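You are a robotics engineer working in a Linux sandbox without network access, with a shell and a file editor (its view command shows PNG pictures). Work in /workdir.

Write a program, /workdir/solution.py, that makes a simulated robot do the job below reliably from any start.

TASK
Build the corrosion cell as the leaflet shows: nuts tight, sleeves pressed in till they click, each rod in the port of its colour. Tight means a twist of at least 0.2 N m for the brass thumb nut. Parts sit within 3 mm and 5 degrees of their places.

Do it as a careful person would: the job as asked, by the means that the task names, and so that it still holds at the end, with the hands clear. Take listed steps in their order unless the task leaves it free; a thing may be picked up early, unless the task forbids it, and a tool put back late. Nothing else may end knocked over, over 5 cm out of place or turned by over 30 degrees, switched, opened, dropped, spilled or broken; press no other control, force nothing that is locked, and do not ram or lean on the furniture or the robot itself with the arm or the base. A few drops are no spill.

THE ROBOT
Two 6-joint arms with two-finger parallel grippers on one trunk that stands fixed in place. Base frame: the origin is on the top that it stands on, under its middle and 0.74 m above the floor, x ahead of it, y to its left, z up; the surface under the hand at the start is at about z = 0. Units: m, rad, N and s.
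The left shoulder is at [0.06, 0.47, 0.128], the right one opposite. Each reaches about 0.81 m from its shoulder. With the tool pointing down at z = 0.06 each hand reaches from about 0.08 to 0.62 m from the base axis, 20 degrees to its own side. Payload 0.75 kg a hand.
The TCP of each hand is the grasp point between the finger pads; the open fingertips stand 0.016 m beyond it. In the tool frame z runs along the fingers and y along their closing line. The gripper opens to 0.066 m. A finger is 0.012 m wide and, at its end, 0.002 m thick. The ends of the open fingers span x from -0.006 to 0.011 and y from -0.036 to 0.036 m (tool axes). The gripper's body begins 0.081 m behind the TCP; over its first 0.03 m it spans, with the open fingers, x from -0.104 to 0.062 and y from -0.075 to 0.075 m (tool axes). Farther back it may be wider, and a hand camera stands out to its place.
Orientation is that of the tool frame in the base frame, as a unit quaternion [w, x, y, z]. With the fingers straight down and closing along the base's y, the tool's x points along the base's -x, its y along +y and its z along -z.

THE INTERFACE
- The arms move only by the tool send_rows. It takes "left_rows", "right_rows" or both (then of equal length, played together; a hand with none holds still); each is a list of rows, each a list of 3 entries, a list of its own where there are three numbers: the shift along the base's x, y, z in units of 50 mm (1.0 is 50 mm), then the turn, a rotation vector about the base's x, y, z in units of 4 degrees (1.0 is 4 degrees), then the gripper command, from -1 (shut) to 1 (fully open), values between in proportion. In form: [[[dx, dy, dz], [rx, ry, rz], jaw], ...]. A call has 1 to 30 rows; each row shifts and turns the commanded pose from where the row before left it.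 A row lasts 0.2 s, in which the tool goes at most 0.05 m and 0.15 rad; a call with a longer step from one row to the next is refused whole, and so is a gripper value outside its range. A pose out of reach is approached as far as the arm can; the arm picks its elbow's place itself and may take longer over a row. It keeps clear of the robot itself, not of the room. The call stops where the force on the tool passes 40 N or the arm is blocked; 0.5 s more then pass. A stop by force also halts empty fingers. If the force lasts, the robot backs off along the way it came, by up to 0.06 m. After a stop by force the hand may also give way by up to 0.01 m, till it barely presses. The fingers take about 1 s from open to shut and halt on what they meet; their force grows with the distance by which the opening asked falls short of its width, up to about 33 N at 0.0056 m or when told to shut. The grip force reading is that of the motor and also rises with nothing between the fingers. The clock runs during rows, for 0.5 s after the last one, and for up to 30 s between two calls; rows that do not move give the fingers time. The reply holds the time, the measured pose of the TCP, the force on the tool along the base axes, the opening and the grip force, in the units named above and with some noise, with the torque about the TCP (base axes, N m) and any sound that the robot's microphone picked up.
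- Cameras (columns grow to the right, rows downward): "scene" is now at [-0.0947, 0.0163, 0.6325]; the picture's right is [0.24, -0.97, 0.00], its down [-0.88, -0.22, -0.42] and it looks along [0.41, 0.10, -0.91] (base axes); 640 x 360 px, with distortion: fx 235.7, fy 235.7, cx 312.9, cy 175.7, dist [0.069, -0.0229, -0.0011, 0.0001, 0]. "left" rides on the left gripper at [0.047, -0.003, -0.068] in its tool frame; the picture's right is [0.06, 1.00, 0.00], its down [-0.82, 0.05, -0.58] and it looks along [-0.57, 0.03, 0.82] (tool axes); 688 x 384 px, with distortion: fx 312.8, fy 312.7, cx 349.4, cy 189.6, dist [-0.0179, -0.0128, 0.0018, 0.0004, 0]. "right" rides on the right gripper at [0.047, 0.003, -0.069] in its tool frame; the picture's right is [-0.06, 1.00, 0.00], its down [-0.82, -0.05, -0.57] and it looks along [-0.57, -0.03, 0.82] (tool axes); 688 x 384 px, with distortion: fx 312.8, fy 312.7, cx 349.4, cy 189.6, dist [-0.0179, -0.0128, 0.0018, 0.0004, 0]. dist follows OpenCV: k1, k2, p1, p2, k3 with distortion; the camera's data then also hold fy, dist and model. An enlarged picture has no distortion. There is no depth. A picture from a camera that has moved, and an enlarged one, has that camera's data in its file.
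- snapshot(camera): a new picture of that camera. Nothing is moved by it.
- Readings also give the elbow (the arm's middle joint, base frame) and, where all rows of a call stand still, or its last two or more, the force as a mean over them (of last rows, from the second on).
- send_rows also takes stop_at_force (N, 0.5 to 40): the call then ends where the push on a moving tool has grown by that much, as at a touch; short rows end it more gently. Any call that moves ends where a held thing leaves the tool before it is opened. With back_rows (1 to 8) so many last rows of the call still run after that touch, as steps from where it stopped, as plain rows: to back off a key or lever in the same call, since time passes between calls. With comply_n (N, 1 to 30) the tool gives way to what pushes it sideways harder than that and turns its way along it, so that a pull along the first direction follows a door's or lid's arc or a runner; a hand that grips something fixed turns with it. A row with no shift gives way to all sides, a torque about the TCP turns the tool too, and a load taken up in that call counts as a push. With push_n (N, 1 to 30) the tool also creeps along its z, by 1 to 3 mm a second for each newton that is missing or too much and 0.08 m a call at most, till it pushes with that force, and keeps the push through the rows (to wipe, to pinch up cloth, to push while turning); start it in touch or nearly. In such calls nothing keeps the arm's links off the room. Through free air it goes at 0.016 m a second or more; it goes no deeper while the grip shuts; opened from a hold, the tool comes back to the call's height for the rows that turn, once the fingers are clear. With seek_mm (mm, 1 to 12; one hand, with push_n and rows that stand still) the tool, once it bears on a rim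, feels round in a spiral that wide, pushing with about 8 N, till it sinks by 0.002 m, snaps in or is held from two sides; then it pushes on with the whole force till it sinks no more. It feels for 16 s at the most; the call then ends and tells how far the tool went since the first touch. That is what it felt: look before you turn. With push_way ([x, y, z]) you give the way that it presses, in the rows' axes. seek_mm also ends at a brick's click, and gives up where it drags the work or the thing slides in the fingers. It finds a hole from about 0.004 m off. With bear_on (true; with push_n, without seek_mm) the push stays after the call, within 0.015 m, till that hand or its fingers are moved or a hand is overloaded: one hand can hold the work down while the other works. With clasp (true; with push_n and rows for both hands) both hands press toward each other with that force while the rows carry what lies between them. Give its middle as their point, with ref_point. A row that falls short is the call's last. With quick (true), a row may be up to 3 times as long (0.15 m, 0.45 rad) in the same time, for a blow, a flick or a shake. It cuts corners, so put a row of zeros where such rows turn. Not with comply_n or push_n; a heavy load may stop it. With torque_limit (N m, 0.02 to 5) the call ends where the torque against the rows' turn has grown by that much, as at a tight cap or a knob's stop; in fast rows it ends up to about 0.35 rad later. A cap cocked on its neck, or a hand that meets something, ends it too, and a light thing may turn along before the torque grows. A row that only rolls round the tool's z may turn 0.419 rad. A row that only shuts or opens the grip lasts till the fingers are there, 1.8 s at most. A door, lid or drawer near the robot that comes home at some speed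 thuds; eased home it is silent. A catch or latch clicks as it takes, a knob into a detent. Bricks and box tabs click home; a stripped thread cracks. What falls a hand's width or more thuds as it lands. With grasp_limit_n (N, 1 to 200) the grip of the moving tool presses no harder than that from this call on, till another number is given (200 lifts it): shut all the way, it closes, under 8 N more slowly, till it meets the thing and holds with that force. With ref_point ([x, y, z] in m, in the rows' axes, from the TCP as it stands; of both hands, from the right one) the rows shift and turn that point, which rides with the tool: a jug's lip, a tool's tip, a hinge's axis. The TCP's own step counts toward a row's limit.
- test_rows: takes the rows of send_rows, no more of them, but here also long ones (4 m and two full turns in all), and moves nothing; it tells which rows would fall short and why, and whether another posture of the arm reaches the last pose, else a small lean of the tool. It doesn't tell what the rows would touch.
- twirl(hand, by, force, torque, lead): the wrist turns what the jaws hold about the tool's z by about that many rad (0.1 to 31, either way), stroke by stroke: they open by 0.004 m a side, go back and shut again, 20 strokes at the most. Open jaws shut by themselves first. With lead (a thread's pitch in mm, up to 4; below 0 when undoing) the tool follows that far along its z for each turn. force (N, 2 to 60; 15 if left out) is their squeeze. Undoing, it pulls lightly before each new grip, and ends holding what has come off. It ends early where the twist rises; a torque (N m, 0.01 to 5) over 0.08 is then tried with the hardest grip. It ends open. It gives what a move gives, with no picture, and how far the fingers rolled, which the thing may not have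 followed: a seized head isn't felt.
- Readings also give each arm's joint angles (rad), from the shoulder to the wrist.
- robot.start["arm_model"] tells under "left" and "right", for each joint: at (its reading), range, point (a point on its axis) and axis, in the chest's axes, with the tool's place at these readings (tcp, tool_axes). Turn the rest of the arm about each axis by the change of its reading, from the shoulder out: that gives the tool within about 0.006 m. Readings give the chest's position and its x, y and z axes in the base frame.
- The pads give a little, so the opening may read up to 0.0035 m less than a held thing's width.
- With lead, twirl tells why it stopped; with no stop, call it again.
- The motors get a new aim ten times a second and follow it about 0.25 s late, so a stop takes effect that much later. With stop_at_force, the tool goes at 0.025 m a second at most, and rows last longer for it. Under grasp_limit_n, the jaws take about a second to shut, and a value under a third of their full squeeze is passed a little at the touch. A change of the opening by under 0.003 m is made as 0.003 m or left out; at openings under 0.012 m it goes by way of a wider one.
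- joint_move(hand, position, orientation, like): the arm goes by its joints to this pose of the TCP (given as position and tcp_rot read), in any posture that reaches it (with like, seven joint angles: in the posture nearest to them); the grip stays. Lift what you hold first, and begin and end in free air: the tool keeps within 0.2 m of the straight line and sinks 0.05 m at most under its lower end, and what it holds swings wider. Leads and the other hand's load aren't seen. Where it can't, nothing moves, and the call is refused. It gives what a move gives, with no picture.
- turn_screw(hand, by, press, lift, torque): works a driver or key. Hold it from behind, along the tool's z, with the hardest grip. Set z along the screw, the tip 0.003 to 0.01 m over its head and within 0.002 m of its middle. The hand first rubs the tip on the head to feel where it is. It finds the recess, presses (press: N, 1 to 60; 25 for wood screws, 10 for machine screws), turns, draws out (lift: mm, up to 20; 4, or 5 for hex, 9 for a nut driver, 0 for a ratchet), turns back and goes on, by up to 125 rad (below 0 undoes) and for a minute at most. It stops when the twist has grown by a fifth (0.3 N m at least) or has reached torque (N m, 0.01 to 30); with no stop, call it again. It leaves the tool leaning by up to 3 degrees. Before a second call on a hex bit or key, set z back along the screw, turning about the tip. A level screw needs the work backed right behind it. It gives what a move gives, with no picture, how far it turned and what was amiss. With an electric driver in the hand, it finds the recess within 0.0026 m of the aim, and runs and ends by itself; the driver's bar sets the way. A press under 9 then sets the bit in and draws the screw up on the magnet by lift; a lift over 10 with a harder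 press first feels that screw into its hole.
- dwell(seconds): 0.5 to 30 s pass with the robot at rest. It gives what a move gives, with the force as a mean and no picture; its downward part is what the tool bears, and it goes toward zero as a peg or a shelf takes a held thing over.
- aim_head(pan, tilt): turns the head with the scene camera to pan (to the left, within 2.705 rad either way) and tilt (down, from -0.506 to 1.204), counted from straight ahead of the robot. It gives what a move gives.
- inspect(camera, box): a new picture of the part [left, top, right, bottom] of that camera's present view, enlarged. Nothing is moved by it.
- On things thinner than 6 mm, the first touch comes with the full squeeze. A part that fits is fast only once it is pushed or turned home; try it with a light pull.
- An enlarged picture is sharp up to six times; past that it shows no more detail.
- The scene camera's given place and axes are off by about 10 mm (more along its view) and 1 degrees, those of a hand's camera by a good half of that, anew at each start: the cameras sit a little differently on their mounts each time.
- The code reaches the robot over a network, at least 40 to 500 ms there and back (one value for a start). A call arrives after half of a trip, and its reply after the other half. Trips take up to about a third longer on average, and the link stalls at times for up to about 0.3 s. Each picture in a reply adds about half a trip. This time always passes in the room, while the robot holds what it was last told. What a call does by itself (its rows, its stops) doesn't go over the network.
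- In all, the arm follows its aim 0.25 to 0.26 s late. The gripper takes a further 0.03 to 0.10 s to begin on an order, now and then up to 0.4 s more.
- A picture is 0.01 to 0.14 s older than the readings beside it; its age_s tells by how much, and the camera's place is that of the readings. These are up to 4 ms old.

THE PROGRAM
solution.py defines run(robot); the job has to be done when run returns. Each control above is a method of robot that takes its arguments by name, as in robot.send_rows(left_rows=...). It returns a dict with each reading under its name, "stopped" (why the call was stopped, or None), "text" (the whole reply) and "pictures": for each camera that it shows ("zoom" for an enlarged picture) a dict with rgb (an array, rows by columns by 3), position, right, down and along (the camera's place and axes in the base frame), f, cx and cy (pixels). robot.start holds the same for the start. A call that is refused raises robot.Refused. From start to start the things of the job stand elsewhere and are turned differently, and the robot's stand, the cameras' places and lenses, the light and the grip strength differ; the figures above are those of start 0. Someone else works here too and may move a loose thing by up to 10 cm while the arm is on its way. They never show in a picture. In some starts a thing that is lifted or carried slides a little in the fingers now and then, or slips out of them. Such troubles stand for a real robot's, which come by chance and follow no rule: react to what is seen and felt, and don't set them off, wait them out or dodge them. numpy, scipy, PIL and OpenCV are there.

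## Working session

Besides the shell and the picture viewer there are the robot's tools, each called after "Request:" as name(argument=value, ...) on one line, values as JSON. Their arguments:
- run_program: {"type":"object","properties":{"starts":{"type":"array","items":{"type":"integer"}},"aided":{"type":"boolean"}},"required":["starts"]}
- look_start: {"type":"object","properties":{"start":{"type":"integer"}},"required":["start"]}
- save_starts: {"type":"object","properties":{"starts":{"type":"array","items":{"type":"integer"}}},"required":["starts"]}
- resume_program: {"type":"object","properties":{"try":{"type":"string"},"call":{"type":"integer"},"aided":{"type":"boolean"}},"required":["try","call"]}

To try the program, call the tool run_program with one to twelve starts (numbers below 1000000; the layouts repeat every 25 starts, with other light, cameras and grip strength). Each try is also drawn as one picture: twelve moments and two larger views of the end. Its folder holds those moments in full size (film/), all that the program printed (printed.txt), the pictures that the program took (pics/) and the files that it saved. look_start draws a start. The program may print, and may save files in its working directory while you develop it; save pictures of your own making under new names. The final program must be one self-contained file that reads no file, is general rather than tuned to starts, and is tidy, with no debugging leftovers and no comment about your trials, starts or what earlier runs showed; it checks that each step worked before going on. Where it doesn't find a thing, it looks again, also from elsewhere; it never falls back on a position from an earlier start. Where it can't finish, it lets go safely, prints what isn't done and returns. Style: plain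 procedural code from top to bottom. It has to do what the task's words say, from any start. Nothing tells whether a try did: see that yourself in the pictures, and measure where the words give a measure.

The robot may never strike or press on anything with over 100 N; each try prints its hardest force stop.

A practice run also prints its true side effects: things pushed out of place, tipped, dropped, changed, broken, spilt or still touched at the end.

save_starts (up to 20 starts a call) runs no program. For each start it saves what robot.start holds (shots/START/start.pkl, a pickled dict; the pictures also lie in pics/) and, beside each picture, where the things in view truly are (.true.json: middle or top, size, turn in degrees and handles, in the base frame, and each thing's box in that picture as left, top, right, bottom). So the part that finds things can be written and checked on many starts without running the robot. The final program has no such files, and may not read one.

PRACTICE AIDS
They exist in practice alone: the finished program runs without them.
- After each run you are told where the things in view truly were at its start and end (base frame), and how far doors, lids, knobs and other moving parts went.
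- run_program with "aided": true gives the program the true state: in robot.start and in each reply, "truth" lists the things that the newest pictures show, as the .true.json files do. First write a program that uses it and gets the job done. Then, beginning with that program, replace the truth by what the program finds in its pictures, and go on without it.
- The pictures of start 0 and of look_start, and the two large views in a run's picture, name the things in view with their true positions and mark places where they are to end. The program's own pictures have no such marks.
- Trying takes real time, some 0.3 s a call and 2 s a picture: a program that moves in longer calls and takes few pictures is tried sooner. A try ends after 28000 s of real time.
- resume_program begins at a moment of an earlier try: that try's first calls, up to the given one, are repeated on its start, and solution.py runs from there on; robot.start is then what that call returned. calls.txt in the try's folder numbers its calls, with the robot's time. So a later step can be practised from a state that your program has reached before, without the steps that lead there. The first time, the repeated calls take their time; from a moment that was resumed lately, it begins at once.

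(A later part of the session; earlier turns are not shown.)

Request:
run_program(starts=[25,27,28,29,30,34,40,41,33,35,57,61], aided=true)

```text
start 25: the program ran to its end; ended at 1823 s after 958 calls; force stops 0; side effects: none; picture: runs/038_start25/film.png
truly, at the start (base frame, m): cell stand middle [0.163, -0.066, 0.06], turned -65.0 degrees; glass jar middle [0.121, 0.155, 0.041], turned -83.0 degrees; orange rim gasket middle [0.361, 0.117, 0.006], turned -66.0 degrees; white cell lid middle [0.322, 0.402, 0.014], turned -25.0 degrees; green specimen rod middle [0.38, -0.273, 0.077], turned -90.0 degrees; purple gas tube middle [0.38, -0.365, 0.068], turned -90.0 degrees; red graphite rod middle [0.38, -0.135, 0.068], turned -90.0 degrees; red graphite rod middle [0.38, -0.319, 0.068], turned -90.0 degrees; blue reference electrode middle [0.38, -0.227, 0.068], turned -90.0 degrees; yellow temperature probe middle [0.38, -0.181, 0.068], turned -90.0 degrees; brass thumb nut middle [0.26, -0.205, 0.008], turned -141.0 degrees; brass thumb nut middle [0.178, -0.325, 0.008], turned -135.0 degrees; brass thumb nut middle [0.279, -0.296, 0.008], turned -71.0 degrees; black port sleeve middle [0.235, -0.438, 0.012], turned -91.0 degrees; black port sleeve middle [0.202, -0.208, 0.012], turned -50.0 degrees; black port sleeve middle [0.059, -0.3, 0.012], turned 76.0 degrees
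truly, at the end (base frame, m): cell stand middle [0.163, -0.067, 0.06], turned -66.0 degrees; glass jar middle [0.164, -0.067, 0.05], turned -30.0 degrees; orange rim gasket middle [0.164, -0.067, 0.088], turned -58.0 degrees; white cell lid middle [0.163, -0.066, 0.108], turned -67.0 degrees; green specimen rod middle [0.163, -0.066, 0.101], turned -163.0 degrees; purple gas tube middle [0.374, -0.2, 0.047], turned -2.0 degrees; red graphite rod middle [0.185, -0.091, 0.092], turned -76.0 degrees; red graphite rod middle [0.16, -0.034, 0.092], turned 124.0 degrees; blue reference electrode middle [0.131, -0.059, 0.092], turned -141.0 degrees; yellow temperature probe middle [0.147, -0.095, 0.092], turned -121.0 degrees; brass thumb nut middle [0.108, -0.033, 0.111], turned -116.0 degrees; brass thumb nut middle [0.223, -0.04, 0.111], turned -152.0 degrees; brass thumb nut middle [0.15, -0.13, 0.111], turned -52.0 degrees; black port sleeve middle [0.185, -0.091, 0.107], turned -1.0 degrees; black port sleeve middle [0.131, -0.059, 0.107], turned 125.0 degrees; black port sleeve middle [0.146, -0.095, 0.107], turned 65.0 degrees
Trouble: let go on purpose
Trouble: let go on purpose
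Trouble: the purple rod is not where it was
Trouble: the purple rod is not where it was
Trouble: the purple rod is not where it was
Trouble: the purple rod is not where it was
Trouble: the purple rod is not where it was
Trouble: the purple rod is not where it was
Stopped: a step failed 7 times
Not done: purple rod not in place
calls 958 clock 1823 real 2778

start 27: the program ran to its end; ended at 1744 s after 964 calls; force stops 0; side effects: none; picture: runs/038_start27/film.png
truly, at the start (base frame, m): cell stand middle [0.326, -0.06, 0.06], turned -88.0 degrees; glass jar middle [0.158, -0.043, 0.041], turned -8.0 degrees; orange rim gasket middle [0.406, 0.137, 0.006], turned -106.0 degrees; white cell lid middle [0.314, 0.32, 0.014], turned -18.0 degrees; green specimen rod middle [0.409, -0.318, 0.077], turned -94.0 degrees; purple gas tube middle [0.403, -0.41, 0.068], turned -94.0 degrees; red graphite rod middle [0.419, -0.181, 0.068], turned -94.0 degrees; red graphite rod middle [0.406, -0.364, 0.068], turned -94.0 degrees; blue reference electrode middle [0.412, -0.273, 0.068], turned -94.0 degrees; yellow temperature probe middle [0.416, -0.227, 0.068], turned -94.0 degrees; brass thumb nut middle [0.188, -0.137, 0.008], turned 78.0 degrees; brass thumb nut middle [0.139, -0.234, 0.008], turned -49.0 degrees; brass thumb nut middle [0.28, -0.341, 0.008], turned -164.0 degrees; black port sleeve middle [0.448, -0.062, 0.012], turned -96.0 degrees; black port sleeve middle [0.273, -0.182, 0.012], turned 177.0 degrees; black port sleeve middle [0.487, -0.466, 0.012], turned -170.0 degrees
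truly, at the end (base frame, m): cell stand middle [0.325, -0.059, 0.06], turned -89.0 degrees; glass jar middle [0.325, -0.06, 0.05], turned -20.0 degrees; orange rim gasket middle [0.325, -0.06, 0.088], turned 131.0 degrees; white cell lid middle [0.326, -0.059, 0.108], turned -89.0 degrees; green specimen rod middle [0.325, -0.06, 0.101], turned -108.0 degrees; purple gas tube middle [0.359, -0.059, 0.092], turned -93.0 degrees; red graphite rod middle [0.335, -0.028, 0.092], turned -103.0 degrees; red graphite rod middle [0.337, -0.091, 0.092], turned -85.0 degrees; blue reference electrode middle [0.298, -0.041, 0.092], turned -132.0 degrees; yellow temperature probe middle [0.299, -0.079, 0.092], turned -158.0 degrees; brass thumb nut middle [0.287, -0.007, 0.111], turned -64.0 degrees; brass thumb nut middle [0.39, -0.058, 0.111], turned -43.0 degrees; brass thumb nut middle [0.289, -0.113, 0.111], turned -139.0 degrees; black port sleeve middle [0.335, -0.028, 0.107], turned 179.0 degrees; black port sleeve middle [0.299, -0.04, 0.107], turned -98.0 degrees; black port sleeve middle [0.299, -0.079, 0.107], turned -109.0 degrees
Trouble: the jar is not where it was
Trouble: let go on purpose
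Trouble: there is less room round the sleeve than there seemed to be
Trouble: let go on purpose
The cell is built.
calls 964 clock 1744 real 2710

start 28: the program ran to its end; ended at 385 s after 228 calls; force stops 0; side effects: none; picture: runs/038_start28/film.png
truly, at the start (base frame, m): cell stand middle [0.201, 0.011, 0.06], turned 84.0 degrees; glass jar middle [0.195, 0.169, 0.041], turned -81.0 degrees; orange rim gasket middle [0.365, 0.076, 0.006], turned 80.0 degrees; white cell lid middle [0.446, 0.364, 0.014], turned 111.0 degrees; green specimen rod middle [0.357, -0.321, 0.077], turned -92.0 degrees; purple gas tube middle [0.354, -0.413, 0.068], turned -91.0 degrees; red graphite rod middle [0.36, -0.183, 0.068], turned -91.0 degrees; red graphite rod middle [0.356, -0.367, 0.068], turned -91.0 degrees; blue reference electrode middle [0.358, -0.275, 0.068], turned -91.0 degrees; yellow temperature probe middle [0.359, -0.229, 0.068], turned -92.0 degrees; brass thumb nut middle [0.055, -0.152, 0.008], turned -156.0 degrees; brass thumb nut middle [0.241, -0.142, 0.008], turned -91.0 degrees; brass thumb nut middle [0.424, -0.313, 0.008], turned -32.0 degrees; black port sleeve middle [0.366, -0.116, 0.012], turned -125.0 degrees; black port sleeve middle [0.119, -0.283, 0.012], turned 152.0 degrees; black port sleeve middle [0.184, -0.309, 0.012], turned 141.0 degrees
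truly, at the end (base frame, m): cell stand middle [0.201, 0.011, 0.06], turned 84.0 degrees; glass jar middle [0.201, 0.012, 0.05], turned -172.0 degrees; orange rim gasket middle [0.201, 0.012, 0.089], turned 59.0 degrees; white cell lid middle [0.446, 0.364, 0.014], turned 111.0 degrees; green specimen rod middle [0.357, -0.321, 0.077], turned -92.0 degrees; purple gas tube middle [0.354, -0.413, 0.068], turned -91.0 degrees; red graphite rod middle [0.36, -0.183, 0.068], turned -91.0 degrees; red graphite rod middle [0.356, -0.367, 0.068], turned -91.0 degrees; blue reference electrode middle [0.358, -0.275, 0.068], turned -91.0 degrees; yellow temperature probe middle [0.359, -0.229, 0.068], turned -92.0 degrees; brass thumb nut middle [0.055, -0.152, 0.008], turned -156.0 degrees; brass thumb nut middle [0.241, -0.142, 0.008], turned -91.0 degrees; brass thumb nut middle [0.424, -0.313, 0.008], turned -32.0 degrees; black port sleeve middle [0.366, -0.116, 0.012], turned -125.0 degrees; black port sleeve middle [0.119, -0.283, 0.012], turned 152.0 degrees; black port sleeve middle [0.184, -0.309, 0.012], turned 141.0 degrees
Trouble: the lid is not where it was
Trouble: the lid is not where it was
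Trouble: the lid is not where it was
Trouble: the lid is not where it was
Trouble: the lid is not where it was
Trouble: the lid is not where it was
Trouble: the lid is not where it was
Stopped: a step failed 7 times
Not done: lid not in place, nut not in place, nut not in place, nut not in place, sleeve not in place, sleeve not in place, sleeve not in place, sleeve not in place, sleeve not in place, sleeve not in place, green rod not in place, red rod not in place, red rod not in place, yellow rod not in place, blue rod not in place, purple rod not in place
calls 228 clock 384 real 555

start 29: the program ran to its end; ended at 1793 s after 896 calls; force stops 0; side effects: none; picture: runs/038_start29/film.png
truly, at the start (base frame, m): cell stand middle [0.242, -0.028, 0.06], turned -92.0 degrees; glass jar middle [0.167, 0.173, 0.041], turned -104.0 degrees; orange rim gasket middle [0.354, 0.145, 0.006], turned -102.0 degrees; white cell lid middle [0.286, 0.358, 0.014], turned 43.0 degrees; green specimen rod middle [0.388, -0.201, 0.077], turned -89.0 degrees; purple gas tube middle [0.389, -0.293, 0.068], turned -89.0 degrees; red graphite rod middle [0.385, -0.063, 0.068], turned -89.0 degrees; red graphite rod middle [0.388, -0.247, 0.068], turned -89.0 degrees; blue reference electrode middle [0.387, -0.155, 0.068], turned -89.0 degrees; yellow temperature probe middle [0.386, -0.109, 0.068], turned -89.0 degrees; brass thumb nut middle [0.309, -0.187, 0.008], turned -150.0 degrees; brass thumb nut middle [0.378, -0.375, 0.008], turned 164.0 degrees; brass thumb nut middle [0.168, -0.333, 0.008], turned 53.0 degrees; black port sleeve middle [0.126, -0.077, 0.012], turned 99.0 degrees; black port sleeve middle [0.393, -0.506, 0.012], turned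 -110.0 degrees; black port sleeve middle [0.547, -0.245, 0.012], turned 79.0 degrees
truly, at the end (base frame, m): cell stand middle [0.241, -0.032, 0.06], turned -92.0 degrees; white cell lid middle [0.241, -0.032, 0.108], turned -93.0 degrees; green specimen rod middle [0.241, -0.032, 0.101], turned -107.0 degrees; purple gas tube middle [0.274, -0.034, 0.092], turned 130.0 degrees; red graphite rod middle [0.25, -0.064, 0.092], turned -102.0 degrees; red graphite rod middle [0.253, -0.001, 0.092], turned -112.0 degrees; blue reference electrode middle [0.215, -0.011, 0.092], turned -142.0 degrees; yellow temperature probe middle [0.213, -0.05, 0.092], turned -157.0 degrees; brass thumb nut middle [0.205, 0.023, 0.111], turned 68.0 degrees; brass thumb nut middle [0.201, -0.084, 0.111], turned -164.0 degrees; brass thumb nut middle [0.306, -0.034, 0.111], turned -34.0 degrees; black port sleeve middle [0.213, -0.05, 0.107], turned 126.0 degrees; black port sleeve middle [0.274, -0.034, 0.107], turned -71.0 degrees; black port sleeve middle [0.241, -0.032, 0.125], turned 116.0 degrees; black port sleeve middle [0.252, -0.001, 0.107], turned -78.0 degrees; black port sleeve middle [0.249, -0.064, 0.107], turned 44.0 degrees
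Trouble: let go on purpose
Trouble: let go on purpose
The cell is built.
calls 896 clock 1792 real 2734

start 30: the program ran to its end; ended at 1809 s after 1011 calls; force stops 0; side effects: none; picture: runs/038_start30/film.png
truly, at the start (base frame, m): cell stand middle [0.157, 0.018, 0.06], turned -106.0 degrees; glass jar middle [0.395, 0.381, 0.041], turned -134.0 degrees; orange rim gasket middle [0.349, 0.078, 0.006], turned 78.0 degrees; white cell lid middle [0.208, 0.265, 0.014], turned -79.0 degrees; green specimen rod middle [0.391, -0.258, 0.077], turned -91.0 degrees; purple gas tube middle [0.39, -0.35, 0.068], turned -91.0 degrees; red graphite rod middle [0.393, -0.12, 0.068], turned -91.0 degrees; red graphite rod middle [0.39, -0.304, 0.068], turned -91.0 degrees; blue reference electrode middle [0.392, -0.212, 0.068], turned -91.0 degrees; yellow temperature probe middle [0.392, -0.166, 0.068], turned -91.0 degrees; brass thumb nut middle [0.455, -0.451, 0.008], turned -9.0 degrees; brass thumb nut middle [0.128, -0.119, 0.008], turned 106.0 degrees; brass thumb nut middle [0.352, -0.421, 0.008], turned 6.0 degrees; black port sleeve middle [0.318, -0.029, 0.012], turned -155.0 degrees; black port sleeve middle [0.303, -0.374, 0.012], turned -134.0 degrees; black port sleeve middle [0.282, -0.094, 0.012], turned -172.0 degrees
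truly, at the end (base frame, m): cell stand middle [0.158, 0.018, 0.06], turned -106.0 degrees; glass jar middle [0.157, 0.018, 0.05], turned -180.0 degrees; white cell lid middle [0.158, 0.018, 0.108], turned -106.0 degrees; green specimen rod middle [0.158, 0.018, 0.101], turned -87.0 degrees; purple gas tube middle [0.39, -0.35, 0.068], turned -91.0 degrees; red graphite rod middle [0.176, 0.046, 0.092], turned -131.0 degrees; red graphite rod middle [0.159, -0.015, 0.092], turned -98.0 degrees; blue reference electrode middle [0.392, -0.212, 0.068], turned -91.0 degrees; yellow temperature probe middle [0.005, 0.084, 0.007], turned 41.0 degrees; brass thumb nut middle [0.108, -0.023, 0.111], turned 59.0 degrees; brass thumb nut middle [0.137, 0.08, 0.111], turned 75.0 degrees; brass thumb nut middle [0.221, 0.0, 0.111], turned 150.0 degrees; black port sleeve middle [0.158, 0.018, 0.125], turned -154.0 degrees; black port sleeve middle [0.159, -0.015, 0.107], turned -21.0 degrees; black port sleeve middle [0.127, 0.007, 0.107], turned 147.0 degrees; black port sleeve middle [0.138, 0.044, 0.107], turned 18.0 degrees
Trouble: the gasket is not where it was
Trouble: let go on purpose
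Trouble: let go on purpose
Trouble: no hand can bring the yellow rod to its place
Trouble: no hand can bring the yellow rod to its place
Trouble: no hand can bring the yellow rod to its place
Trouble: no hand can bring the yellow rod to its place
Trouble: no hand can bring the yellow rod to its place
Trouble: no hand can bring the yellow rod to its place
Stopped: a step failed 7 times
Not done: yellow rod not in place, blue rod not in place, purple rod not in place
calls 1011 clock 1809 real 2865

start 34: the program ran to its end; ended at 1811 s after 919 calls; force stops 6, the hardest at 60 N; side effects: cart is still touched; picture: runs/038_start34/film.png
truly, at the start (base frame, m): cell stand middle [0.186, 0.011, 0.06], turned 96.0 degrees; glass jar middle [0.207, 0.177, 0.041], turned -103.0 degrees; orange rim gasket middle [0.354, 0.181, 0.006], turned -102.0 degrees; white cell lid middle [0.305, 0.372, 0.014], turned -60.0 degrees; green specimen rod middle [0.361, -0.3, 0.077], turned -89.0 degrees; purple gas tube middle [0.362, -0.392, 0.068], turned -89.0 degrees; red graphite rod middle [0.359, -0.162, 0.068], turned -89.0 degrees; red graphite rod middle [0.362, -0.346, 0.068], turned -89.0 degrees; blue reference electrode middle [0.36, -0.254, 0.068], turned -89.0 degrees; yellow temperature probe middle [0.36, -0.208, 0.068], turned -89.0 degrees; brass thumb nut middle [0.324, 0.062, 0.008], turned -56.0 degrees; brass thumb nut middle [0.295, -0.486, 0.008], turned 164.0 degrees; brass thumb nut middle [0.424, -0.265, 0.008], turned -3.0 degrees; black port sleeve middle [0.393, -0.027, 0.012], turned -151.0 degrees; black port sleeve middle [0.344, -0.024, 0.012], turned 65.0 degrees; black port sleeve middle [0.475, -0.383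, 0.012], turned -136.0 degrees
truly, at the end (base frame, m): cell stand middle [0.185, 0.011, 0.06], turned 95.0 degrees; glass jar middle [0.185, 0.011, 0.05], turned 175.0 degrees; white cell lid middle [0.185, 0.01, 0.108], turned 95.0 degrees; green specimen rod middle [0.361, -0.3, 0.077], turned -89.0 degrees; purple gas tube middle [0.362, -0.392, 0.068], turned -89.0 degrees; red graphite rod middle [0.359, -0.162, 0.068], turned -89.0 degrees; red graphite rod middle [0.362, -0.346, 0.068], turned -89.0 degrees; blue reference electrode middle [0.36, -0.254, 0.068], turned -89.0 degrees; yellow temperature probe middle [0.36, -0.208, 0.068], turned -89.0 degrees; brass thumb nut middle [0.218, 0.067, 0.111], turned 82.0 degrees; brass thumb nut middle [0.227, -0.04, 0.111], turned -130.0 degrees; brass thumb nut middle [0.12, 0.005, 0.111], turned 86.0 degrees; black port sleeve middle [0.21, 0.031, 0.107], turned -106.0 degrees; black port sleeve middle [0.177, -0.022, 0.107], turned 109.0 degrees; black port sleeve middle [0.213, -0.007, 0.107], turned -24.0 degrees; black port sleeve middle [0.295, -0.209, 0.011], turned 175.0 degrees
Trouble: the right arm was stopped on its way: stopped in row 5 (right hand): the held thing left the tool; the commanded pose is now the measured one
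Trouble: the left arm was stopped on its way: stopped in row 5 (left hand): the held thing left the tool; the commanded pose is now the measured one
Trouble: the nut does not lie as it seemed to
Trouble: let go on purpose
Trouble: no hand can bring the sleeve to its place
Trouble: no hand can bring the sleeve to its place
Trouble: no hand can bring the sleeve to its place
Trouble: no hand can bring the sleeve to its place
Trouble: the sleeve is not where it was
Trouble: the right arm was stopped on its way: stopped in row 8 (right hand): the force on the tool passed its limit at 54 N (the readings are from after the stop); the commanded pose is now the measured one
Trouble: the right arm was stopped on its way: stopped in row 4 (right hand): the force on the tool passed its limit at 59 N (the readings are from after the stop); the commanded pose is now the measured one
Stopped: a step failed 7 times
Trouble: the right arm was stopped on its way: stopped in row 5 (right hand): the force on the tool passed its limit at 55 N (the readings are from after the stop); the commanded pose is now the measured one
Trouble: the right arm was stopped on its way: stopped in row 4 (right hand): the force on the tool passed its limit at 46 N (the readings are from after the stop); the commanded pose is now the measured one
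Trouble: the right arm was stopped on its way: stopped in row 4 (right hand): the force on the tool passed its limit at 46 N (the readings are from after the stop); the commanded pose is now the measured one
The hands are not clear.
Trouble: the right arm was stopped on its way: stopped in row 5 (right hand): the force on the tool passed its limit at 60 N (the readings are from after the stop); the commanded pose is now the measured one
The hands are not clear.
Not done: sleeve not in place, green rod not in place, red rod not in place, red rod not in place, yellow rod not in place, blue rod not in place, purple rod not in place
calls 919 clock 1811 real 2862

start 40: the program ran to its end; ended at 2202 s after 1086 calls; force stops 0; side effects: none; picture: runs/038_start40/film.png
truly, at the start (base frame, m): cell stand middle [0.33, -0.05, 0.06], turned -90.0 degrees; glass jar middle [0.123, -0.102, 0.041], turned 75.0 degrees; orange rim gasket middle [0.343, 0.138, 0.006], turned -153.0 degrees; white cell lid middle [0.386, 0.414, 0.014], turned 152.0 degrees; green specimen rod middle [0.43, -0.323, 0.077], turned -90.0 degrees; purple gas tube middle [0.43, -0.415, 0.068], turned -90.0 degrees; red graphite rod middle [0.43, -0.185, 0.068], turned -90.0 degrees; red graphite rod middle [0.43, -0.369, 0.068], turned -90.0 degrees; blue reference electrode middle [0.43, -0.277, 0.068], turned -90.0 degrees; yellow temperature probe middle [0.43, -0.231, 0.068], turned -90.0 degrees; brass thumb nut middle [0.23, -0.417, 0.008], turned -2.0 degrees; brass thumb nut middle [0.443, -0.098, 0.008], turned 106.0 degrees; brass thumb nut middle [0.287, -0.177, 0.008], turned 54.0 degrees; black port sleeve middle [0.187, 0.051, 0.012], turned -78.0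 degrees; black port sleeve middle [0.334, -0.248, 0.012], turned -8.0 degrees; black port sleeve middle [0.238, -0.183, 0.012], turned -142.0 degrees
truly, at the end (base frame, m): cell stand middle [0.331, -0.052, 0.06], turned -91.0 degrees; glass jar middle [0.331, -0.051, 0.05], turned 30.0 degrees; white cell lid middle [0.331, -0.051, 0.108], turned -91.0 degrees; green specimen rod middle [0.43, -0.323, 0.077], turned -90.0 degrees; purple gas tube middle [0.43, -0.415, 0.068], turned -90.0 degrees; red graphite rod middle [0.43, -0.185, 0.068], turned -90.0 degrees; red graphite rod middle [0.43, -0.369, 0.068], turned -90.0 degrees; blue reference electrode middle [0.43, -0.277, 0.068], turned -90.0 degrees; yellow temperature probe middle [0.43, -0.231, 0.068], turned -90.0 degrees; brass thumb nut middle [0.294, 0.002, 0.111], turned 82.0 degrees; brass thumb nut middle [0.293, -0.104, 0.111], turned 81.0 degrees; brass thumb nut middle [0.396, -0.052, 0.111], turned 26.0 degrees; black port sleeve middle [0.342, -0.02, 0.107], turned -108.0 degrees; black port sleeve middle [0.305, -0.032, 0.107], turned -34.0 degrees; black port sleeve middle [0.304, -0.07, 0.107], turned -98.0 degrees; black port sleeve middle [0.341, -0.083, 0.107], turned 139.0 degrees
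Trouble: the gasket sticks above its seat
Trouble: let go on purpose
Trouble: the sleeve is not where it was
Trouble: the sleeve is not where it was
Trouble: the sleeve is not where it was
Trouble: the sleeve is not where it was
Trouble: the sleeve is not where it was
Trouble: the sleeve is not where it was
Trouble: the sleeve is not where it was
Trouble: the sleeve is not where it was
Stopped: a step failed 7 times
Not done: sleeve not in place, green rod not in place, red rod not in place, red rod not in place, yellow rod not in place, blue rod not in place, purple rod not in place
calls 1086 clock 2202 real 3420

start 41: the program ran to its end; ended at 2231 s after 1126 calls; force stops 0; side effects: none; picture: runs/038_start41/film.png
truly, at the start (base frame, m): cell stand middle [0.347, -0.042, 0.06], turned -94.0 degrees; glass jar middle [0.422, 0.265, 0.041], turned -3.0 degrees; orange rim gasket middle [0.344, 0.14, 0.006], turned -92.0 degrees; white cell lid middle [0.114, 0.176, 0.014], turned 172.0 degrees; green specimen rod middle [0.414, -0.341, 0.077], turned -95.0 degrees; purple gas tube middle [0.406, -0.433, 0.068], turned -95.0 degrees; red graphite rod middle [0.427, -0.204, 0.068], turned -95.0 degrees; red graphite rod middle [0.41, -0.387, 0.068], turned -95.0 degrees; blue reference electrode middle [0.418, -0.296, 0.068], turned -95.0 degrees; yellow temperature probe middle [0.423, -0.25, 0.068], turned -95.0 degrees; brass thumb nut middle [0.524, -0.355, 0.008], turned 70.0 degrees; brass thumb nut middle [0.336, -0.195, 0.008], turned -166.0 degrees; brass thumb nut middle [0.287, -0.342, 0.008], turned 85.0 degrees; black port sleeve middle [0.206, -0.435, 0.012], turned 27.0 degrees; black port sleeve middle [0.252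, -0.271, 0.012], turned -108.0 degrees; black port sleeve middle [0.177, -0.134, 0.012], turned 6.0 degrees
truly, at the end (base frame, m): cell stand middle [0.347, -0.041, 0.06], turned -94.0 degrees; glass jar middle [0.348, -0.041, 0.05], turned -7.0 degrees; white cell lid middle [0.347, -0.041, 0.108], turned -94.0 degrees; green specimen rod middle [0.347, -0.041, 0.101], turned -111.0 degrees; purple gas tube middle [0.38, -0.044, 0.092], turned -87.0 degrees; red graphite rod middle [0.355, -0.073, 0.092], turned -88.0 degrees; red graphite rod middle [0.36, -0.01, 0.092], turned 50.0 degrees; blue reference electrode middle [0.322, -0.02, 0.092], turned -120.0 degrees; yellow temperature probe middle [0.319, -0.059, 0.092], turned -155.0 degrees; brass thumb nut middle [0.314, 0.015, 0.111], turned 14.0 degrees; brass thumb nut middle [0.306, -0.092, 0.111], turned 24.0 degrees; brass thumb nut middle [0.412, -0.046, 0.111], turned 85.0 degrees; black port sleeve middle [0.355, -0.073, 0.107], turned 101.0 degrees; black port sleeve middle [0.347, -0.041, 0.125], turned -52.0 degrees; black port sleeve middle [0.322, -0.02, 0.107], turned 41.0 degrees; black port sleeve middle [0.36, -0.011, 0.107], turned -141.0 degrees
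Trouble: the left arm was stopped on its way: stopped in row 6 (left hand): the held thing left the tool; the commanded pose is now the measured one
Trouble: let go on purpose
Trouble: the right arm was stopped on its way: stopped in row 10 (right hand): the held thing left the tool; the commanded pose is now the measured one
Trouble: let go on purpose
The cell is built.
calls 1126 clock 2231 real 3221

start 33: the program ran to its end; ended at 1817 s after 995 calls; force stops 0; side effects: none; picture: runs/038_start33/film.png
truly, at the start (base frame, m): cell stand middle [0.279, 0.002, 0.06], turned -5.0 degrees; glass jar middle [0.284, 0.18, 0.041], turned -65.0 degrees; orange rim gasket middle [0.432, 0.207, 0.006], turned -86.0 degrees; white cell lid middle [0.326, 0.382, 0.014], turned 174.0 degrees; green specimen rod middle [0.394, -0.308, 0.077], turned -93.0 degrees; purple gas tube middle [0.388, -0.4, 0.068], turned -93.0 degrees; red graphite rod middle [0.401, -0.171, 0.068], turned -93.0 degrees; red graphite rod middle [0.391, -0.354, 0.068], turned -93.0 degrees; blue reference electrode middle [0.396, -0.262, 0.068], turned -93.0 degrees; yellow temperature probe middle [0.399, -0.216, 0.068], turned -93.0 degrees; brass thumb nut middle [0.358, -0.504, 0.008], turned -88.0 degrees; brass thumb nut middle [0.281, -0.306, 0.008], turned 49.0 degrees; brass thumb nut middle [0.293, -0.167, 0.008], turned -159.0 degrees; black port sleeve middle [0.251, -0.375, 0.012], turned -37.0 degrees; black port sleeve middle [0.467, -0.324, 0.012], turned 2.0 degrees; black port sleeve middle [0.405, 0.023, 0.012], turned 118.0 degrees
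truly, at the end (base frame, m): cell stand middle [0.278, 0.001, 0.06], turned -6.0 degrees; glass jar middle [0.279, 0.001, 0.05], turned -124.0 degrees; white cell lid middle [0.278, 0.001, 0.108], turned -6.0 degrees; green specimen rod middle [0.278, 0.001, 0.101], turned -108.0 degrees; purple gas tube middle [0.281, 0.034, 0.092], turned -39.0 degrees; red graphite rod middle [0.248, 0.014, 0.092], turned -174.0 degrees; red graphite rod middle [0.31, 0.008, 0.092], turned 2.0 degrees; blue reference electrode middle [0.256, -0.024, 0.092], turned -83.0 degrees; yellow temperature probe middle [0.295, -0.028, 0.092], turned -88.0 degrees; brass thumb nut middle [0.327, -0.042, 0.111], turned -82.0 degrees; brass thumb nut middle [0.221, -0.031, 0.111], turned 84.0 degrees; brass thumb nut middle [0.285, 0.066, 0.111], turned 170.0 degrees; black port sleeve middle [0.278, 0.001, 0.125], turned 12.0 degrees; black port sleeve middle [0.247, 0.014, 0.107], turned -100.0 degrees; black port sleeve middle [0.256, -0.024, 0.107], turned 169.0 degrees; black port sleeve middle [0.281, 0.034, 0.107], turned 52.0 degrees
Trouble: let go on purpose
Trouble: let go on purpose
The cell is built.
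calls 995 clock 1816 real 2735

start 35: the program ran to its end; ended at 1880 s after 944 calls; force stops 0; side effects: none; picture: runs/038_start35/film.png
truly, at the start (base frame, m): cell stand middle [0.165, -0.029, 0.06], turned 168.0 degrees; glass jar middle [0.198, 0.162, 0.041], turned -71.0 degrees; orange rim gasket middle [0.359, 0.186, 0.006], turned -109.0 degrees; white cell lid middle [0.256, 0.371, 0.014], turned 97.0 degrees; green specimen rod middle [0.348, -0.269, 0.077], turned -97.0 degrees; purple gas tube middle [0.336, -0.36, 0.068], turned -97.0 degrees; red graphite rod middle [0.365, -0.132, 0.068], turned -97.0 degrees; red graphite rod middle [0.342, -0.315, 0.068], turned -97.0 degrees; blue reference electrode middle [0.354, -0.223, 0.068], turned -97.0 degrees; yellow temperature probe middle [0.359, -0.178, 0.068], turned -97.0 degrees; brass thumb nut middle [0.461, -0.289, 0.008], turned -121.0 degrees; brass thumb nut middle [0.535, -0.268, 0.008], turned 122.0 degrees; brass thumb nut middle [0.259, -0.167, 0.008], turned 108.0 degrees; black port sleeve middle [0.256, -0.421, 0.012], turned 96.0 degrees; black port sleeve middle [0.171, -0.213, 0.012], turned 94.0 degrees; black port sleeve middle [0.325, 0.031, 0.012], turned -135.0 degrees
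truly, at the end (base frame, m): cell stand middle [0.165, -0.031, 0.06], turned 168.0 degrees; glass jar middle [0.165, -0.031, 0.05], turned -22.0 degrees; white cell lid middle [0.164, -0.031, 0.108], turned 168.0 degrees; green specimen rod middle [0.165, -0.031, 0.101], turned -94.0 degrees; purple gas tube middle [0.158, -0.063, 0.092], turned -40.0 degrees; red graphite rod middle [0.193, -0.047, 0.092], turned -49.0 degrees; red graphite rod middle [0.132, -0.035, 0.092], turned -149.0 degrees; blue reference electrode middle [0.189, -0.009, 0.092], turned 50.0 degrees; yellow temperature probe middle [0.151, -0.001, 0.092], turned 150.0 degrees; brass thumb nut middle [0.151, -0.094, 0.111], turned -135.0 degrees; brass thumb nut middle [0.224, -0.005, 0.111], turned -93.0 degrees; brass thumb nut middle [0.12, 0.017, 0.111], turned -28.0 degrees; black port sleeve middle [0.157, -0.063, 0.107], turned 174.0 degrees; black port sleeve middle [0.193, -0.047, 0.107], turned 151.0 degrees; black port sleeve middle [0.151, -0.001, 0.107], turned -92.0 degrees; black port sleeve middle [0.189, -0.009, 0.107], turned 178.0 degrees
Trouble: the nut does not lie as it seemed to
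Trouble: let go on purpose
Trouble: let go on purpose
Trouble: the nut does not lie as it seemed to
Trouble: the nut is not where it was
The cell is built.
calls 944 clock 1880 real 2873

start 57: the program ran to its end; ended at 1743 s after 974 calls; force stops 0; side effects: none; picture: runs/038_start57/film.png
truly, at the start (base frame, m): cell stand middle [0.33, 0.0, 0.06], turned -90.0 degrees; glass jar middle [0.205, 0.16, 0.041], turned -85.0 degrees; orange rim gasket middle [0.424, 0.176, 0.006], turned -84.0 degrees; white cell lid middle [0.336, 0.39, 0.014], turned 139.0 degrees; green specimen rod middle [0.45, -0.31, 0.077], turned -90.0 degrees; purple gas tube middle [0.451, -0.402, 0.068], turned -90.0 degrees; red graphite rod middle [0.449, -0.172, 0.068], turned -90.0 degrees; red graphite rod middle [0.451, -0.356, 0.068], turned -90.0 degrees; blue reference electrode middle [0.45, -0.264, 0.068], turned -90.0 degrees; yellow temperature probe middle [0.45, -0.218, 0.068], turned -90.0 degrees; brass thumb nut middle [0.563, -0.232, 0.008], turned 84.0 degrees; brass thumb nut middle [0.514, -0.326, 0.008], turned -59.0 degrees; brass thumb nut middle [0.247, -0.443, 0.008], turned 116.0 degrees; black port sleeve middle [0.32, -0.131, 0.012], turned -115.0 degrees; black port sleeve middle [0.257, -0.222, 0.012], turned -22.0 degrees; black port sleeve middle [0.389, -0.269, 0.012], turned -109.0 degrees
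truly, at the end (base frame, m): cell stand middle [0.33, -0.001, 0.06], turned -91.0 degrees; glass jar middle [0.331, -0.002, 0.05], turned -46.0 degrees; orange rim gasket middle [0.331, -0.003, 0.088], turned -54.0 degrees; white cell lid middle [0.331, -0.002, 0.108], turned -92.0 degrees; green specimen rod middle [0.331, -0.001, 0.101], turned -106.0 degrees; purple gas tube middle [0.364, -0.002, 0.092], turned -91.0 degrees; red graphite rod middle [0.342, 0.03, 0.092], turned -110.0 degrees; red graphite rod middle [0.34, -0.033, 0.092], turned -91.0 degrees; blue reference electrode middle [0.304, 0.018, 0.092], turned -116.0 degrees; yellow temperature probe middle [0.303, -0.02, 0.092], turned 6.0 degrees; brass thumb nut middle [0.395, -0.003, 0.111], turned 17.0 degrees; brass thumb nut middle [0.292, -0.054, 0.111], turned -150.0 degrees; brass thumb nut middle [0.294, 0.053, 0.111], turned -48.0 degrees; black port sleeve middle [0.304, 0.019, 0.107], turned -76.0 degrees; black port sleeve middle [0.34, -0.033, 0.107], turned 6.0 degrees; black port sleeve middle [0.331, -0.002, 0.125], turned 51.0 degrees
Trouble: let go on purpose
Trouble: the nut does not lie as it seemed to
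Trouble: let go on purpose
The cell is built.
calls 974 clock 1743 real 2710

start 61: the program ran to its end; ended at 1699 s after 952 calls; force stops 0; side effects: none; picture: runs/038_start61/film.png
truly, at the start (base frame, m): cell stand middle [0.252, -0.006, 0.06], turned -93.0 degrees; glass jar middle [0.172, 0.195, 0.041], turned -63.0 degrees; orange rim gasket middle [0.359, 0.194, 0.006], turned -93.0 degrees; white cell lid middle [0.36, 0.36, 0.014], turned 80.0 degrees; green specimen rod middle [0.393, -0.292, 0.077], turned -87.0 degrees; purple gas tube middle [0.397, -0.384, 0.068], turned -87.0 degrees; red graphite rod middle [0.386, -0.154, 0.068], turned -87.0 degrees; red graphite rod middle [0.395, -0.338, 0.068], turned -87.0 degrees; blue reference electrode middle [0.391, -0.246, 0.068], turned -87.0 degrees; yellow temperature probe middle [0.388, -0.2, 0.068], turned -87.0 degrees; brass thumb nut middle [0.369, -0.47, 0.008], turned 104.0 degrees; brass thumb nut middle [0.234, -0.202, 0.008], turned -105.0 degrees; brass thumb nut middle [0.125, -0.032, 0.008], turned -28.0 degrees; black port sleeve middle [0.265, -0.141, 0.012], turned 36.0 degrees; black port sleeve middle [0.395, 0.016, 0.012], turned -8.0 degrees; black port sleeve middle [0.393, -0.102, 0.012], turned -71.0 degrees
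truly, at the end (base frame, m): cell stand middle [0.251, -0.006, 0.06], turned -94.0 degrees; glass jar middle [0.252, -0.006, 0.05], turned -34.0 degrees; white cell lid middle [0.251, -0.006, 0.108], turned -94.0 degrees; green specimen rod middle [0.251, -0.006, 0.101], turned -100.0 degrees; purple gas tube middle [0.397, -0.384, 0.068], turned -87.0 degrees; red graphite rod middle [0.263, 0.025, 0.092], turned -109.0 degrees; red graphite rod middle [0.259, -0.038, 0.092], turned 64.0 degrees; blue reference electrode middle [0.052, -0.086, 0.007], turned -170.0 degrees; yellow temperature probe middle [0.223, -0.023, 0.092], turned -144.0 degrees; brass thumb nut middle [0.211, -0.057, 0.111], turned 30.0 degrees; brass thumb nut middle [0.316, -0.01, 0.111], turned -108.0 degrees; brass thumb nut middle [0.218, 0.05, 0.111], turned -79.0 degrees; black port sleeve middle [0.226, 0.015, 0.107], turned 64.0 degrees; black port sleeve middle [0.263, 0.025, 0.107], turned -61.0 degrees; black port sleeve middle [0.284, -0.008, 0.107], turned -133.0 degrees; black port sleeve middle [0.223, -0.023, 0.107], turned -97.0 degrees
Trouble: let go on purpose
Trouble: let go on purpose
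Trouble: no hand can bring the blue rod to its place
Trouble: no hand can bring the blue rod to its place
Trouble: no hand can bring the blue rod to its place
Trouble: no hand can bring the blue rod to its place
Trouble: no hand can bring the blue rod to its place
Trouble: no hand can bring the blue rod to its place
Stopped: a step failed 7 times
Not done: blue rod not in place, purple rod not in place
calls 952 clock 1699 real 2633
```

```bash
cd /workdir && cp -r src my/backup/src_038 && cat src/a_geometry.py src/b_parts.py
```

```text
"""Builds the corrosion cell: jar, gasket, lid, thumb nuts, port sleeves and rods.

The scene camera finds the parts roughly. Each hand camera is calibrated against
its own fingers and a large part, and then measures every part and every seat by
fitting a model of its edges. Poses are 4 x 4 matrices in the base frame.
"""
import functools
import math
import re

import cv2
import numpy as np
from scipy.optimize import linear_sum_assignment
from scipy.spatial.transform import Rotation

MM = 0.001
DEG = math.pi / 180
UP = np.array([0.0, 0.0, 1.0])
HEADINGS = np.arange(36) * 10 * DEG


# ---------------------------------------------------------------- poses

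def rot_y(a):
    c, s = math.cos(a), math.sin(a)
    return np.array([[c, 0, s], [0, 1, 0], [-s, 0, c]])


def rot_z(a):
    c, s = math.cos(a), math.sin(a)
    return np.array([[c, -s, 0], [s, c, 0], [0, 0, 1]])


def rot_exp(w):
    return cv2.Rodrigues(np.array(w, float))[0]


def rot_log(R):
    return Rotation.from_matrix(R).as_rotvec()


def pose(p=(0, 0, 0), R=None):
    T = np.eye(4)
    T[:3, 3] = p
    if R is not None:
        T[:3, :3] = R
    return T


def inverse(T):
    return pose(-T[:3, :3].T @ T[:3, 3], T[:3, :3].T)


def apply(T, points):
    return np.asarray(points) @ T[:3, :3].T + T[:3, 3]


def shifted(T, d):
    return pose(T[:3, 3] + d, T[:3, :3])


def raised(T, height):
    return shifted(T, height * UP)


def nudged(T, x):
    """T shifted by x[:3] and turned by x[3:] in its own axes."""
    return T @ pose(x[:3], rot_exp(x[3:6]))


def difference(A, B):
    """The nudge that takes pose A to pose B."""
    D = inverse(A) @ B
    return np.r_[D[:3, 3], rot_log(D[:3, :3])]


def upright(x, y, z=0.0, yaw=0.0):
    return pose((x, y, z), rot_z(yaw))


def yaw_of(T):
    return math.atan2(T[1, 0] - T[0, 1], T[0, 0] + T[1, 1])


def tilt_of(T):
    return math.acos(min(1.0, max(-1.0, T[2, 2])))


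def fallen(T):
    return tilt_of(T) > 7 * DEG


def wrap(a):
    return (a + math.pi) % (2 * math.pi) - math.pi


def polar(radius, angle):
    return radius * math.cos(angle), radius * math.sin(angle)


def length(v):
    return float(np.linalg.norm(v))


def apart(A, B):
    """Level distance between two poses."""
    return length(A[:2, 3] - B[:2, 3])


# ---------------------------------------------------------------- the arms

SHOULDER = {"left": np.array([0.06, 0.47, 0.128]), "right": np.array([0.06, -0.47, 0.128])}
UPPER_ARM = np.array([0.05955, 0.0, 0.3])
FOREARM = 0.3
HAND = 0.1997
JOINT_LOW = np.array([-3.0, -1.78, 0.23, -2.0, 0.25, -3.0])
JOINT_HIGH = np.array([3.0, 1.19, 2.75, 2.0, 2.17, 3.0])
RAIL = [(x, y, -0.078) for x in (-0.029, 0.029) for y in (-0.075, 0.0, 0.075)]
KEEP_OUT = 0.116        # the robot does not bring the gripper's rail nearer than this to the arm's base
CAMERA_MOUNT = {
    side: pose((0.047, -0.0027 * s, -0.0688), rot_z(-3.44 * DEG * s) @ rot_y(-0.6125) @ rot_z(math.pi / 2))
    for side, s in (("left", 1), ("right", -1))}


def forward(side, q):
    R = rot_z(q[0]) @ rot_y(q[1])
    p = SHOULDER[side] + R @ UPPER_ARM
    R = R @ rot_y(q[2])
    p = p + R[:, 2] * FOREARM
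    R = R @ rot_z(q[3]) @ rot_y(q[4]) @ rot_z(q[5])
    return pose(p + R[:, 2] * HAND, R)


def backward(side, T):
    """Joint angles for a tool pose, elbow up; None beyond the arm's length."""
    w = T[:3, 3] - T[:3, 2] * HAND - SHOULDER[side]
    upper, crook = length(UPPER_ARM), math.atan2(UPPER_ARM[0], UPPER_ARM[2])
    c = (w @ w - upper ** 2 - FOREARM ** 2) / (2 * upper * FOREARM)
    if abs(c) > 1:
        return None
    bend = math.acos(c)
    waist = math.atan2(w[1], w[0])
    lean = math.atan2(math.hypot(w[0], w[1]), w[2]) - math.atan2(FOREARM * math.sin(bend), upper + FOREARM * c)
    M = (rot_z(waist) @ rot_y(lean + bend)).T @ T[:3, :3]
    return np.array([waist, lean - crook, bend + crook, math.atan2(M[1, 2], M[0, 2]),
                     math.acos(min(1.0, max(-1.0, M[2, 2]))), math.atan2(M[2, 1], -M[2, 0])])


def tool_axes(heading, pitch=0.0):
    """Fingers down, the camera looking toward heading; with pitch the fingertips lead that way."""
    return rot_z(heading) @ rot_y(math.pi - pitch)


def bearing(side, p):
    return math.atan2(p[1] - SHOULDER[side][1], p[0] - SHOULDER[side][0])


# ---------------------------------------------------------------- the parts
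# Sizes in mm, from the middle of each part's foot.

STUDS = [polar(65, a * DEG) for a in (0, 125, -125)]
PORTS = [("green", (0, 0, 28.2))] + [
    (colour, polar(33, a * DEG) + (10.0,))
    for colour, a in (("red", 72), ("red", 288), ("yellow", 216), ("blue", 144), ("purple", 0))]
JAR_SEAT, GASKET_SEAT, LID_SEAT, NUT_SEAT, ROD_SEAT = 9, 83, 94, 104, 31
SPIGOT = 9
KEYED = ("stand", "lid")
SMALL = ("nut", "sleeve", "rod", "long rod")
RACK_DEPTH = 36 * MM
RACK_SLOTS = (np.arange(6) - 2.5) * 46 * MM


def part_model(rims, flanks, solids, tubes=None, faint=6.0):
    """Edges to be seen, and tubes (x, y, z0, z1, outer radius, inner radius) to keep clear of."""
    tubes = [s + (-99,) for s in solids] if tubes is None else tubes
    rims, flanks, solids, tubes = ([tuple(v * MM for v in e) for e in es] for es in (rims, flanks, solids, tubes))
    return {"rims": rims, "flanks": flanks, "solids": solids, "tubes": np.array(tubes), "faint": faint,
            "middle": float(np.mean([r[2] for r in rims])), "top": max(t[3] for t in tubes),
            "radius": max(math.hypot(t[0], t[1]) + t[4] for t in tubes)}


def rod_kind(colour):
    return "long rod" if colour == "green" else "rod"


def rod_model(shaft):
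    """A shaft of this length under a chamfered cap with a pin."""
    return part_model([(0, 0, shaft + 26, 7.15), (0, 0, shaft + 25.2, 7.95), (0, 0, shaft + 1, 7.95), (0, 0, 3.6, 3.97)],
                      [(0, 0, shaft + 2, shaft + 24, 7.95), (0, 0, 5, shaft - 1, 3.97)],
                      [(0, 0, 3, shaft + 1, 3.9), (0, 0, shaft + 1, shaft + 25.2, 7.9), (0, 0, shaft + 25, shaft + 26, 7.05),
                       (0, 0, shaft + 26, shaft + 36, 3)])


MODELS = {
    "stand": part_model([(0, 0, 15.4, 77.4), (0, 0, 15.4, 52)] + [(x, y, 120, 3) for x, y in STUDS],
                        [(x, y, 22, 116, 3.95) for x, y in STUDS],
                        [(0, 0, 0, 15.4, 77.4)] + [(x, y, 0, 119, 3.95) for x, y in STUDS], faint=5.0),
    "jar": part_model([(0, 0, 81.5, 50), (0, 0, 81.5, 47.1), (0, 0, 0.3, 50), (0, 0, 3, 47.1)],
                      [(0, 0, 5, 78, 50)], [], [(0, 0, 0, 82, 50, 47), (0, 0, 0, 3, 50, -99)], faint=2.5),
    "gasket": part_model([(0, 0, 10.9, 55.8), (0, 0, 10.9, 43.8)], [], [], [(0, 0, 0, 11, 56, 44)]),
    "lid": part_model([(0, 0, 10, 78.1), (0, 0, 28.2, 13.7)] + [(x, y, 10, 13.83) for _, (x, y, _) in PORTS[1:]]
                      + [(x, y, 9.5, 4.5) for x, y in STUDS], [],
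                      [(0, 0, 0, 9.5, 78), (0, 0, 0, 28.2, 13.9)]),
    "nut": part_model([(0, 0, 15.5, 13), (0, 0, 15.5, 5.1), (0, 0, 14.7, 4.3), (0, 0, 4.2, 13.5), (0, 0, 0, 8.1),
                       (0, 0, 0, 4.9), (0, 0, 0.8, 4.1)], [(0, 0, 5.5, 14, 13.4)],
                      [(0, 0, 4.5, 15, 13.0), (0, 0, 0, 4.5, 8)], [(0, 0, 0, 16, 13.8, -99)]),
    "sleeve": part_model([(0, 0, 22.4, 10.45), (0, 0, 22.1, 4.3), (0, 0, 9.3, 10.45), (0, 0, 0.5, 6.7), (0, 0, 0.2, 4.6)],
                         [(0, 0, 10, 21.5, 10.5), (0, 0, 3, 8, 7)], [(0, 0, 9, 22.4, 10.35), (0, 0, 1.5, 9, 6.9)]),
    "rod": rod_model(87),
    "long rod": rod_model(105),
}

# How each part is handled: the height of the pinch on the part, how far the fingertips reach past it,
# its distance from the part's axis, the width there, the opening before, and how far the part is lifted;
# then the heights over its seat at which it arrives, at which it enters and at which it comes to rest.
HANDLING = {
    kind: dict(zip(("height", "depth", "aside", "width", "opening", "lift", "rise", "entry", "rest"), np.array(mm) * MM))
    for kind, mm in {
        "jar": (70, 10, 48.5, 3, 24, 40, 128, 6.4, 0), "gasket": (6.5, 4, 50, 12, 26, 40, 54, 8, 0),
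        "lid": (20.5, 6, 0, 28, 44, 40, 50, 26, 0), "nut": (11, 6, 0, 27, 42, 40, 52, 16, 7.5),
        "sleeve": (17, 5, 0, 21, 35, 40, 52, 9, 1), "rod": (106, 7, 0, 16, 28, 55, 101, 87, 1),
        "long rod": (123, 8, 0, 16, 28, 55, 119, 105, 1)}.items()}


def lowest(kind, T):
    """The height of a part's lowest point."""
    if kind not in SMALL or not fallen(T):
        return T[2, 3]
    return min(T[2, 3] + z * T[2, 2] - radius * math.sin(tilt_of(T))
               for _, _, z0, z1, radius in MODELS[kind]["solids"] for z in (z0, z1))


def head_of(kind, T):
    """The middle of the thick piece by which a small part is seen and held."""
    return apply(T, (0, 0, HANDLING[kind]["height"] - 4 * MM))


def resting(kind, R, place):
    """The pose of a small part that is turned by R and rests with its head over a place."""
    T = pose(place - head_of(kind, pose(R=R)), R)
    return raised(T, place[2] - lowest(kind, T))


def new_things():
    """Everything on the bench. A thing's pose is None till it is found, its seat till it is part of the cell."""
    kinds = ["leaflet", "rack", "stand", "jar", "gasket", "lid"] + ["nut"] * len(STUDS) + ["sleeve"] * len(PORTS)
    things = [{"kind": kind, "name": kind} for kind in kinds]
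    things += [{"kind": rod_kind(colour), "name": colour + " rod", "colour": colour} for colour, _ in PORTS]
    return [dict(thing, pose=None, doubt=0.035, seat=np.eye(4) if thing["kind"] == "stand" else None,
                 fast=False, tried=[]) for thing in things]


def loose(things, kind):
    """The things of a kind that are not yet part of the cell."""
    return [thing for thing in things if kind in thing["kind"] and thing["seat"] is None]


def the(things, kind):
    return next(thing for thing in things if thing["kind"] == kind)


def cell_mark(things):
    """The part by which the cell is best seen."""
    return the(things, "stand" if loose(things, "lid") else "lid")


def set_pose(things, part, T):
    """Gives a part a new pose, or None; the parts of the cell move as one."""
    part["pose"] = T
    if part["seat"] is not None:
        for thing in things:
            if thing["seat"] is not None:
                thing["pose"] = None if T is None else T @ inverse(part["seat"]) @ thing["seat"]


# ---------------------------------------------------------------- keeping clear

FULL_OPENING = 66 * MM
SPARE = 6 * MM      # by so much the balls that cover the gripper's body exceed it
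TIP = np.array([2.5, 0.0, 16.0]) * MM
FINGER_EDGES = np.array([[(7.5, 1.73, 16), (14.91, 17.79, -20)], [(7.5, -0.08, 16), (-2.5, -0.08, 16)],
                         [(-2.5, -0.08, 16), (-18.71, 4.6, -30)]]) * MM
ROBOT_FEET = [(0, 0, 0, 0.03, 0.055, -1), (0, 0, 0, 0.13, 0.045, -1)] + [
    (x, y, 0, top, radius, -1) for x, y, _ in SHOULDER.values() for top, radius in ((0.02, 0.112), (0.16, 0.062))]
MAST = (pose((-0.08, 0, 0.36), rot_y(-0.31)), (0.035, 0.035, 0.3))


def finger_section(h):
    """Least and most x and y of a shut finger, h mm behind its tip."""
    return -2.5 - 0.352 * h, 7.5 + 0.21 * h + 0.4 * max(0, h - 48), 0.1 * h, min(1.7 + 0.446 * h, 14 + 0.13 * h)


def lattice(x0, x1, y0, y1, z0, z1, step):
    axes = [np.linspace(a, b, int(math.ceil((b - a) / step)) + 1) for a, b in ((x0, x1), (y0, y1), (z0, z1))]
    return np.stack(np.meshgrid(*axes), -1).reshape(-1, 3)


def padded(points, margin):
    return np.c_[points, np.full(len(points), margin)] * MM


FINGER_POINTS = np.vstack([padded(lattice(*finger_section(h), 16 - h, 16 - h, 5 + 0.1 * h), 0.06 * h)
                           for h in (0, 5, 11, 18, 26, 35, 45, 55, 66, 78)])
BODY_POINTS = np.vstack([
    padded(lattice(-18, 18, -68, 68, -84, -71, 13), 11), padded(lattice(-20, 10, -12, 12, -190, -100, 30), 24),
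    padded(lattice(34, 54, 0, 0, -79, -79, 10), 18), padded(lattice(-92, -48, -12, 12, -122, -106, 24), 21)])


def hand_points(opening):
    """Balls (x, y, z, radius) that cover the gripper, in the tool's frame."""
    finger = FINGER_POINTS + (0, opening / 2, 0, 0)
    return np.vstack([finger, finger * (1, -1, 1, 1), BODY_POINTS])


def load_points(kind, grip):
    """Balls that cover a part held at this pose in the tool's frame."""
    points = []
    for x, y, z0, z1, radius, _ in MODELS[kind]["tubes"]:
        a = np.linspace(0, 2 * math.pi, 24 if radius > 0.02 else 6, endpoint=False)
        for z in np.linspace(z0, z1, 2 + int((z1 - z0) / 0.015)):
            points.append(np.c_[x + radius * np.cos(a), y + radius * np.sin(a), np.full(len(a), z)])
    points = apply(grip, np.vstack(points))
    return np.c_[points, np.full(len(points), 0.005)]


def obstacles(things, without=()):
    """Upright tubes and boxes (pose, half sizes) for the robot's own stand and the things on the bench."""
    tubes, boxes = list(ROBOT_FEET), [MAST]
    for thing in things:
        T, pad = thing["pose"], thing["doubt"]
        if any(thing is other for other in without) or T is None:
            continue
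        if thing["kind"] == "leaflet":
            boxes.append((T @ pose((0.088, 0, 0.125), rot_y(0.548)), np.add((0.012, 0.22, 0.158), pad)))
            boxes.append((T @ pose((0.14, 0, 0.04)), np.add((0.08, 0.21, 0.05), pad)))
        elif thing["kind"] == "rack":
            boxes.append((T @ pose((0, 0, 0.02)), (0.021 + pad, 0.139 + pad, 0.023)))
        else:
            for x, y, z0, z1, outer, inner in MODELS[thing["kind"]]["tubes"]:
                low, high = apply(T, [(x, y, z0), (x, y, z1)])
                if tilt_of(T) < 0.3:
                    tubes.append((*(low[:2] + high[:2]) / 2, low[2], high[2] + pad / 3, outer + pad, inner - pad))
                else:
                    boxes.append((pose((low + high) / 2, T[:3, :3]), (outer, outer, (z1 - z0) / 2)))
    return np.array(tubes), boxes


def distances(points, around):
    """Distance from each point to the nearest obstacle, the bench's top included."""
    tubes, boxes = around
    r = np.hypot(points[:, :1] - tubes[:, 0], points[:, 1:2] - tubes[:, 1])
    a = np.maximum(r - tubes[:, 4], tubes[:, 5] - r)
    b = np.maximum(points[:, 2:3] - tubes[:, 3], tubes[:, 2] - points[:, 2:3])
    nearest = np.where((a > 0) & (b > 0), np.hypot(a, b), np.maximum(a, b)).min(1)
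    for T, half in boxes:
        e = abs((points - T[:3, 3]) @ T[:3, :3]) - half
        nearest = np.minimum(nearest, np.linalg.norm(np.maximum(e, 0), axis=1) + np.minimum(e.max(1), 0))
    return nearest


def clearance(side, q, T, balls, around):
    """The least gap between the obstacles and the forearm at q or the balls of the hand at T."""
    R = rot_z(q[0]) @ rot_y(q[1])
    elbow = SHOULDER[side] + R @ UPPER_ARM
    forearm = elbow + np.outer((0, 0.1, 0.15, 0.2, 0.25, 0.3), (R @ rot_y(q[2]))[:, 2])
    points = np.vstack([apply(T, balls[:, :3]), forearm])
    radii = np.r_[balls[:, 3], np.full(len(forearm), 0.042)]
    over_bench = (points[:, 2] - radii + np.where(radii < 0.003, 0.006, 0)).min()
    return min(over_bench, (distances(points, around) - radii).min())
```

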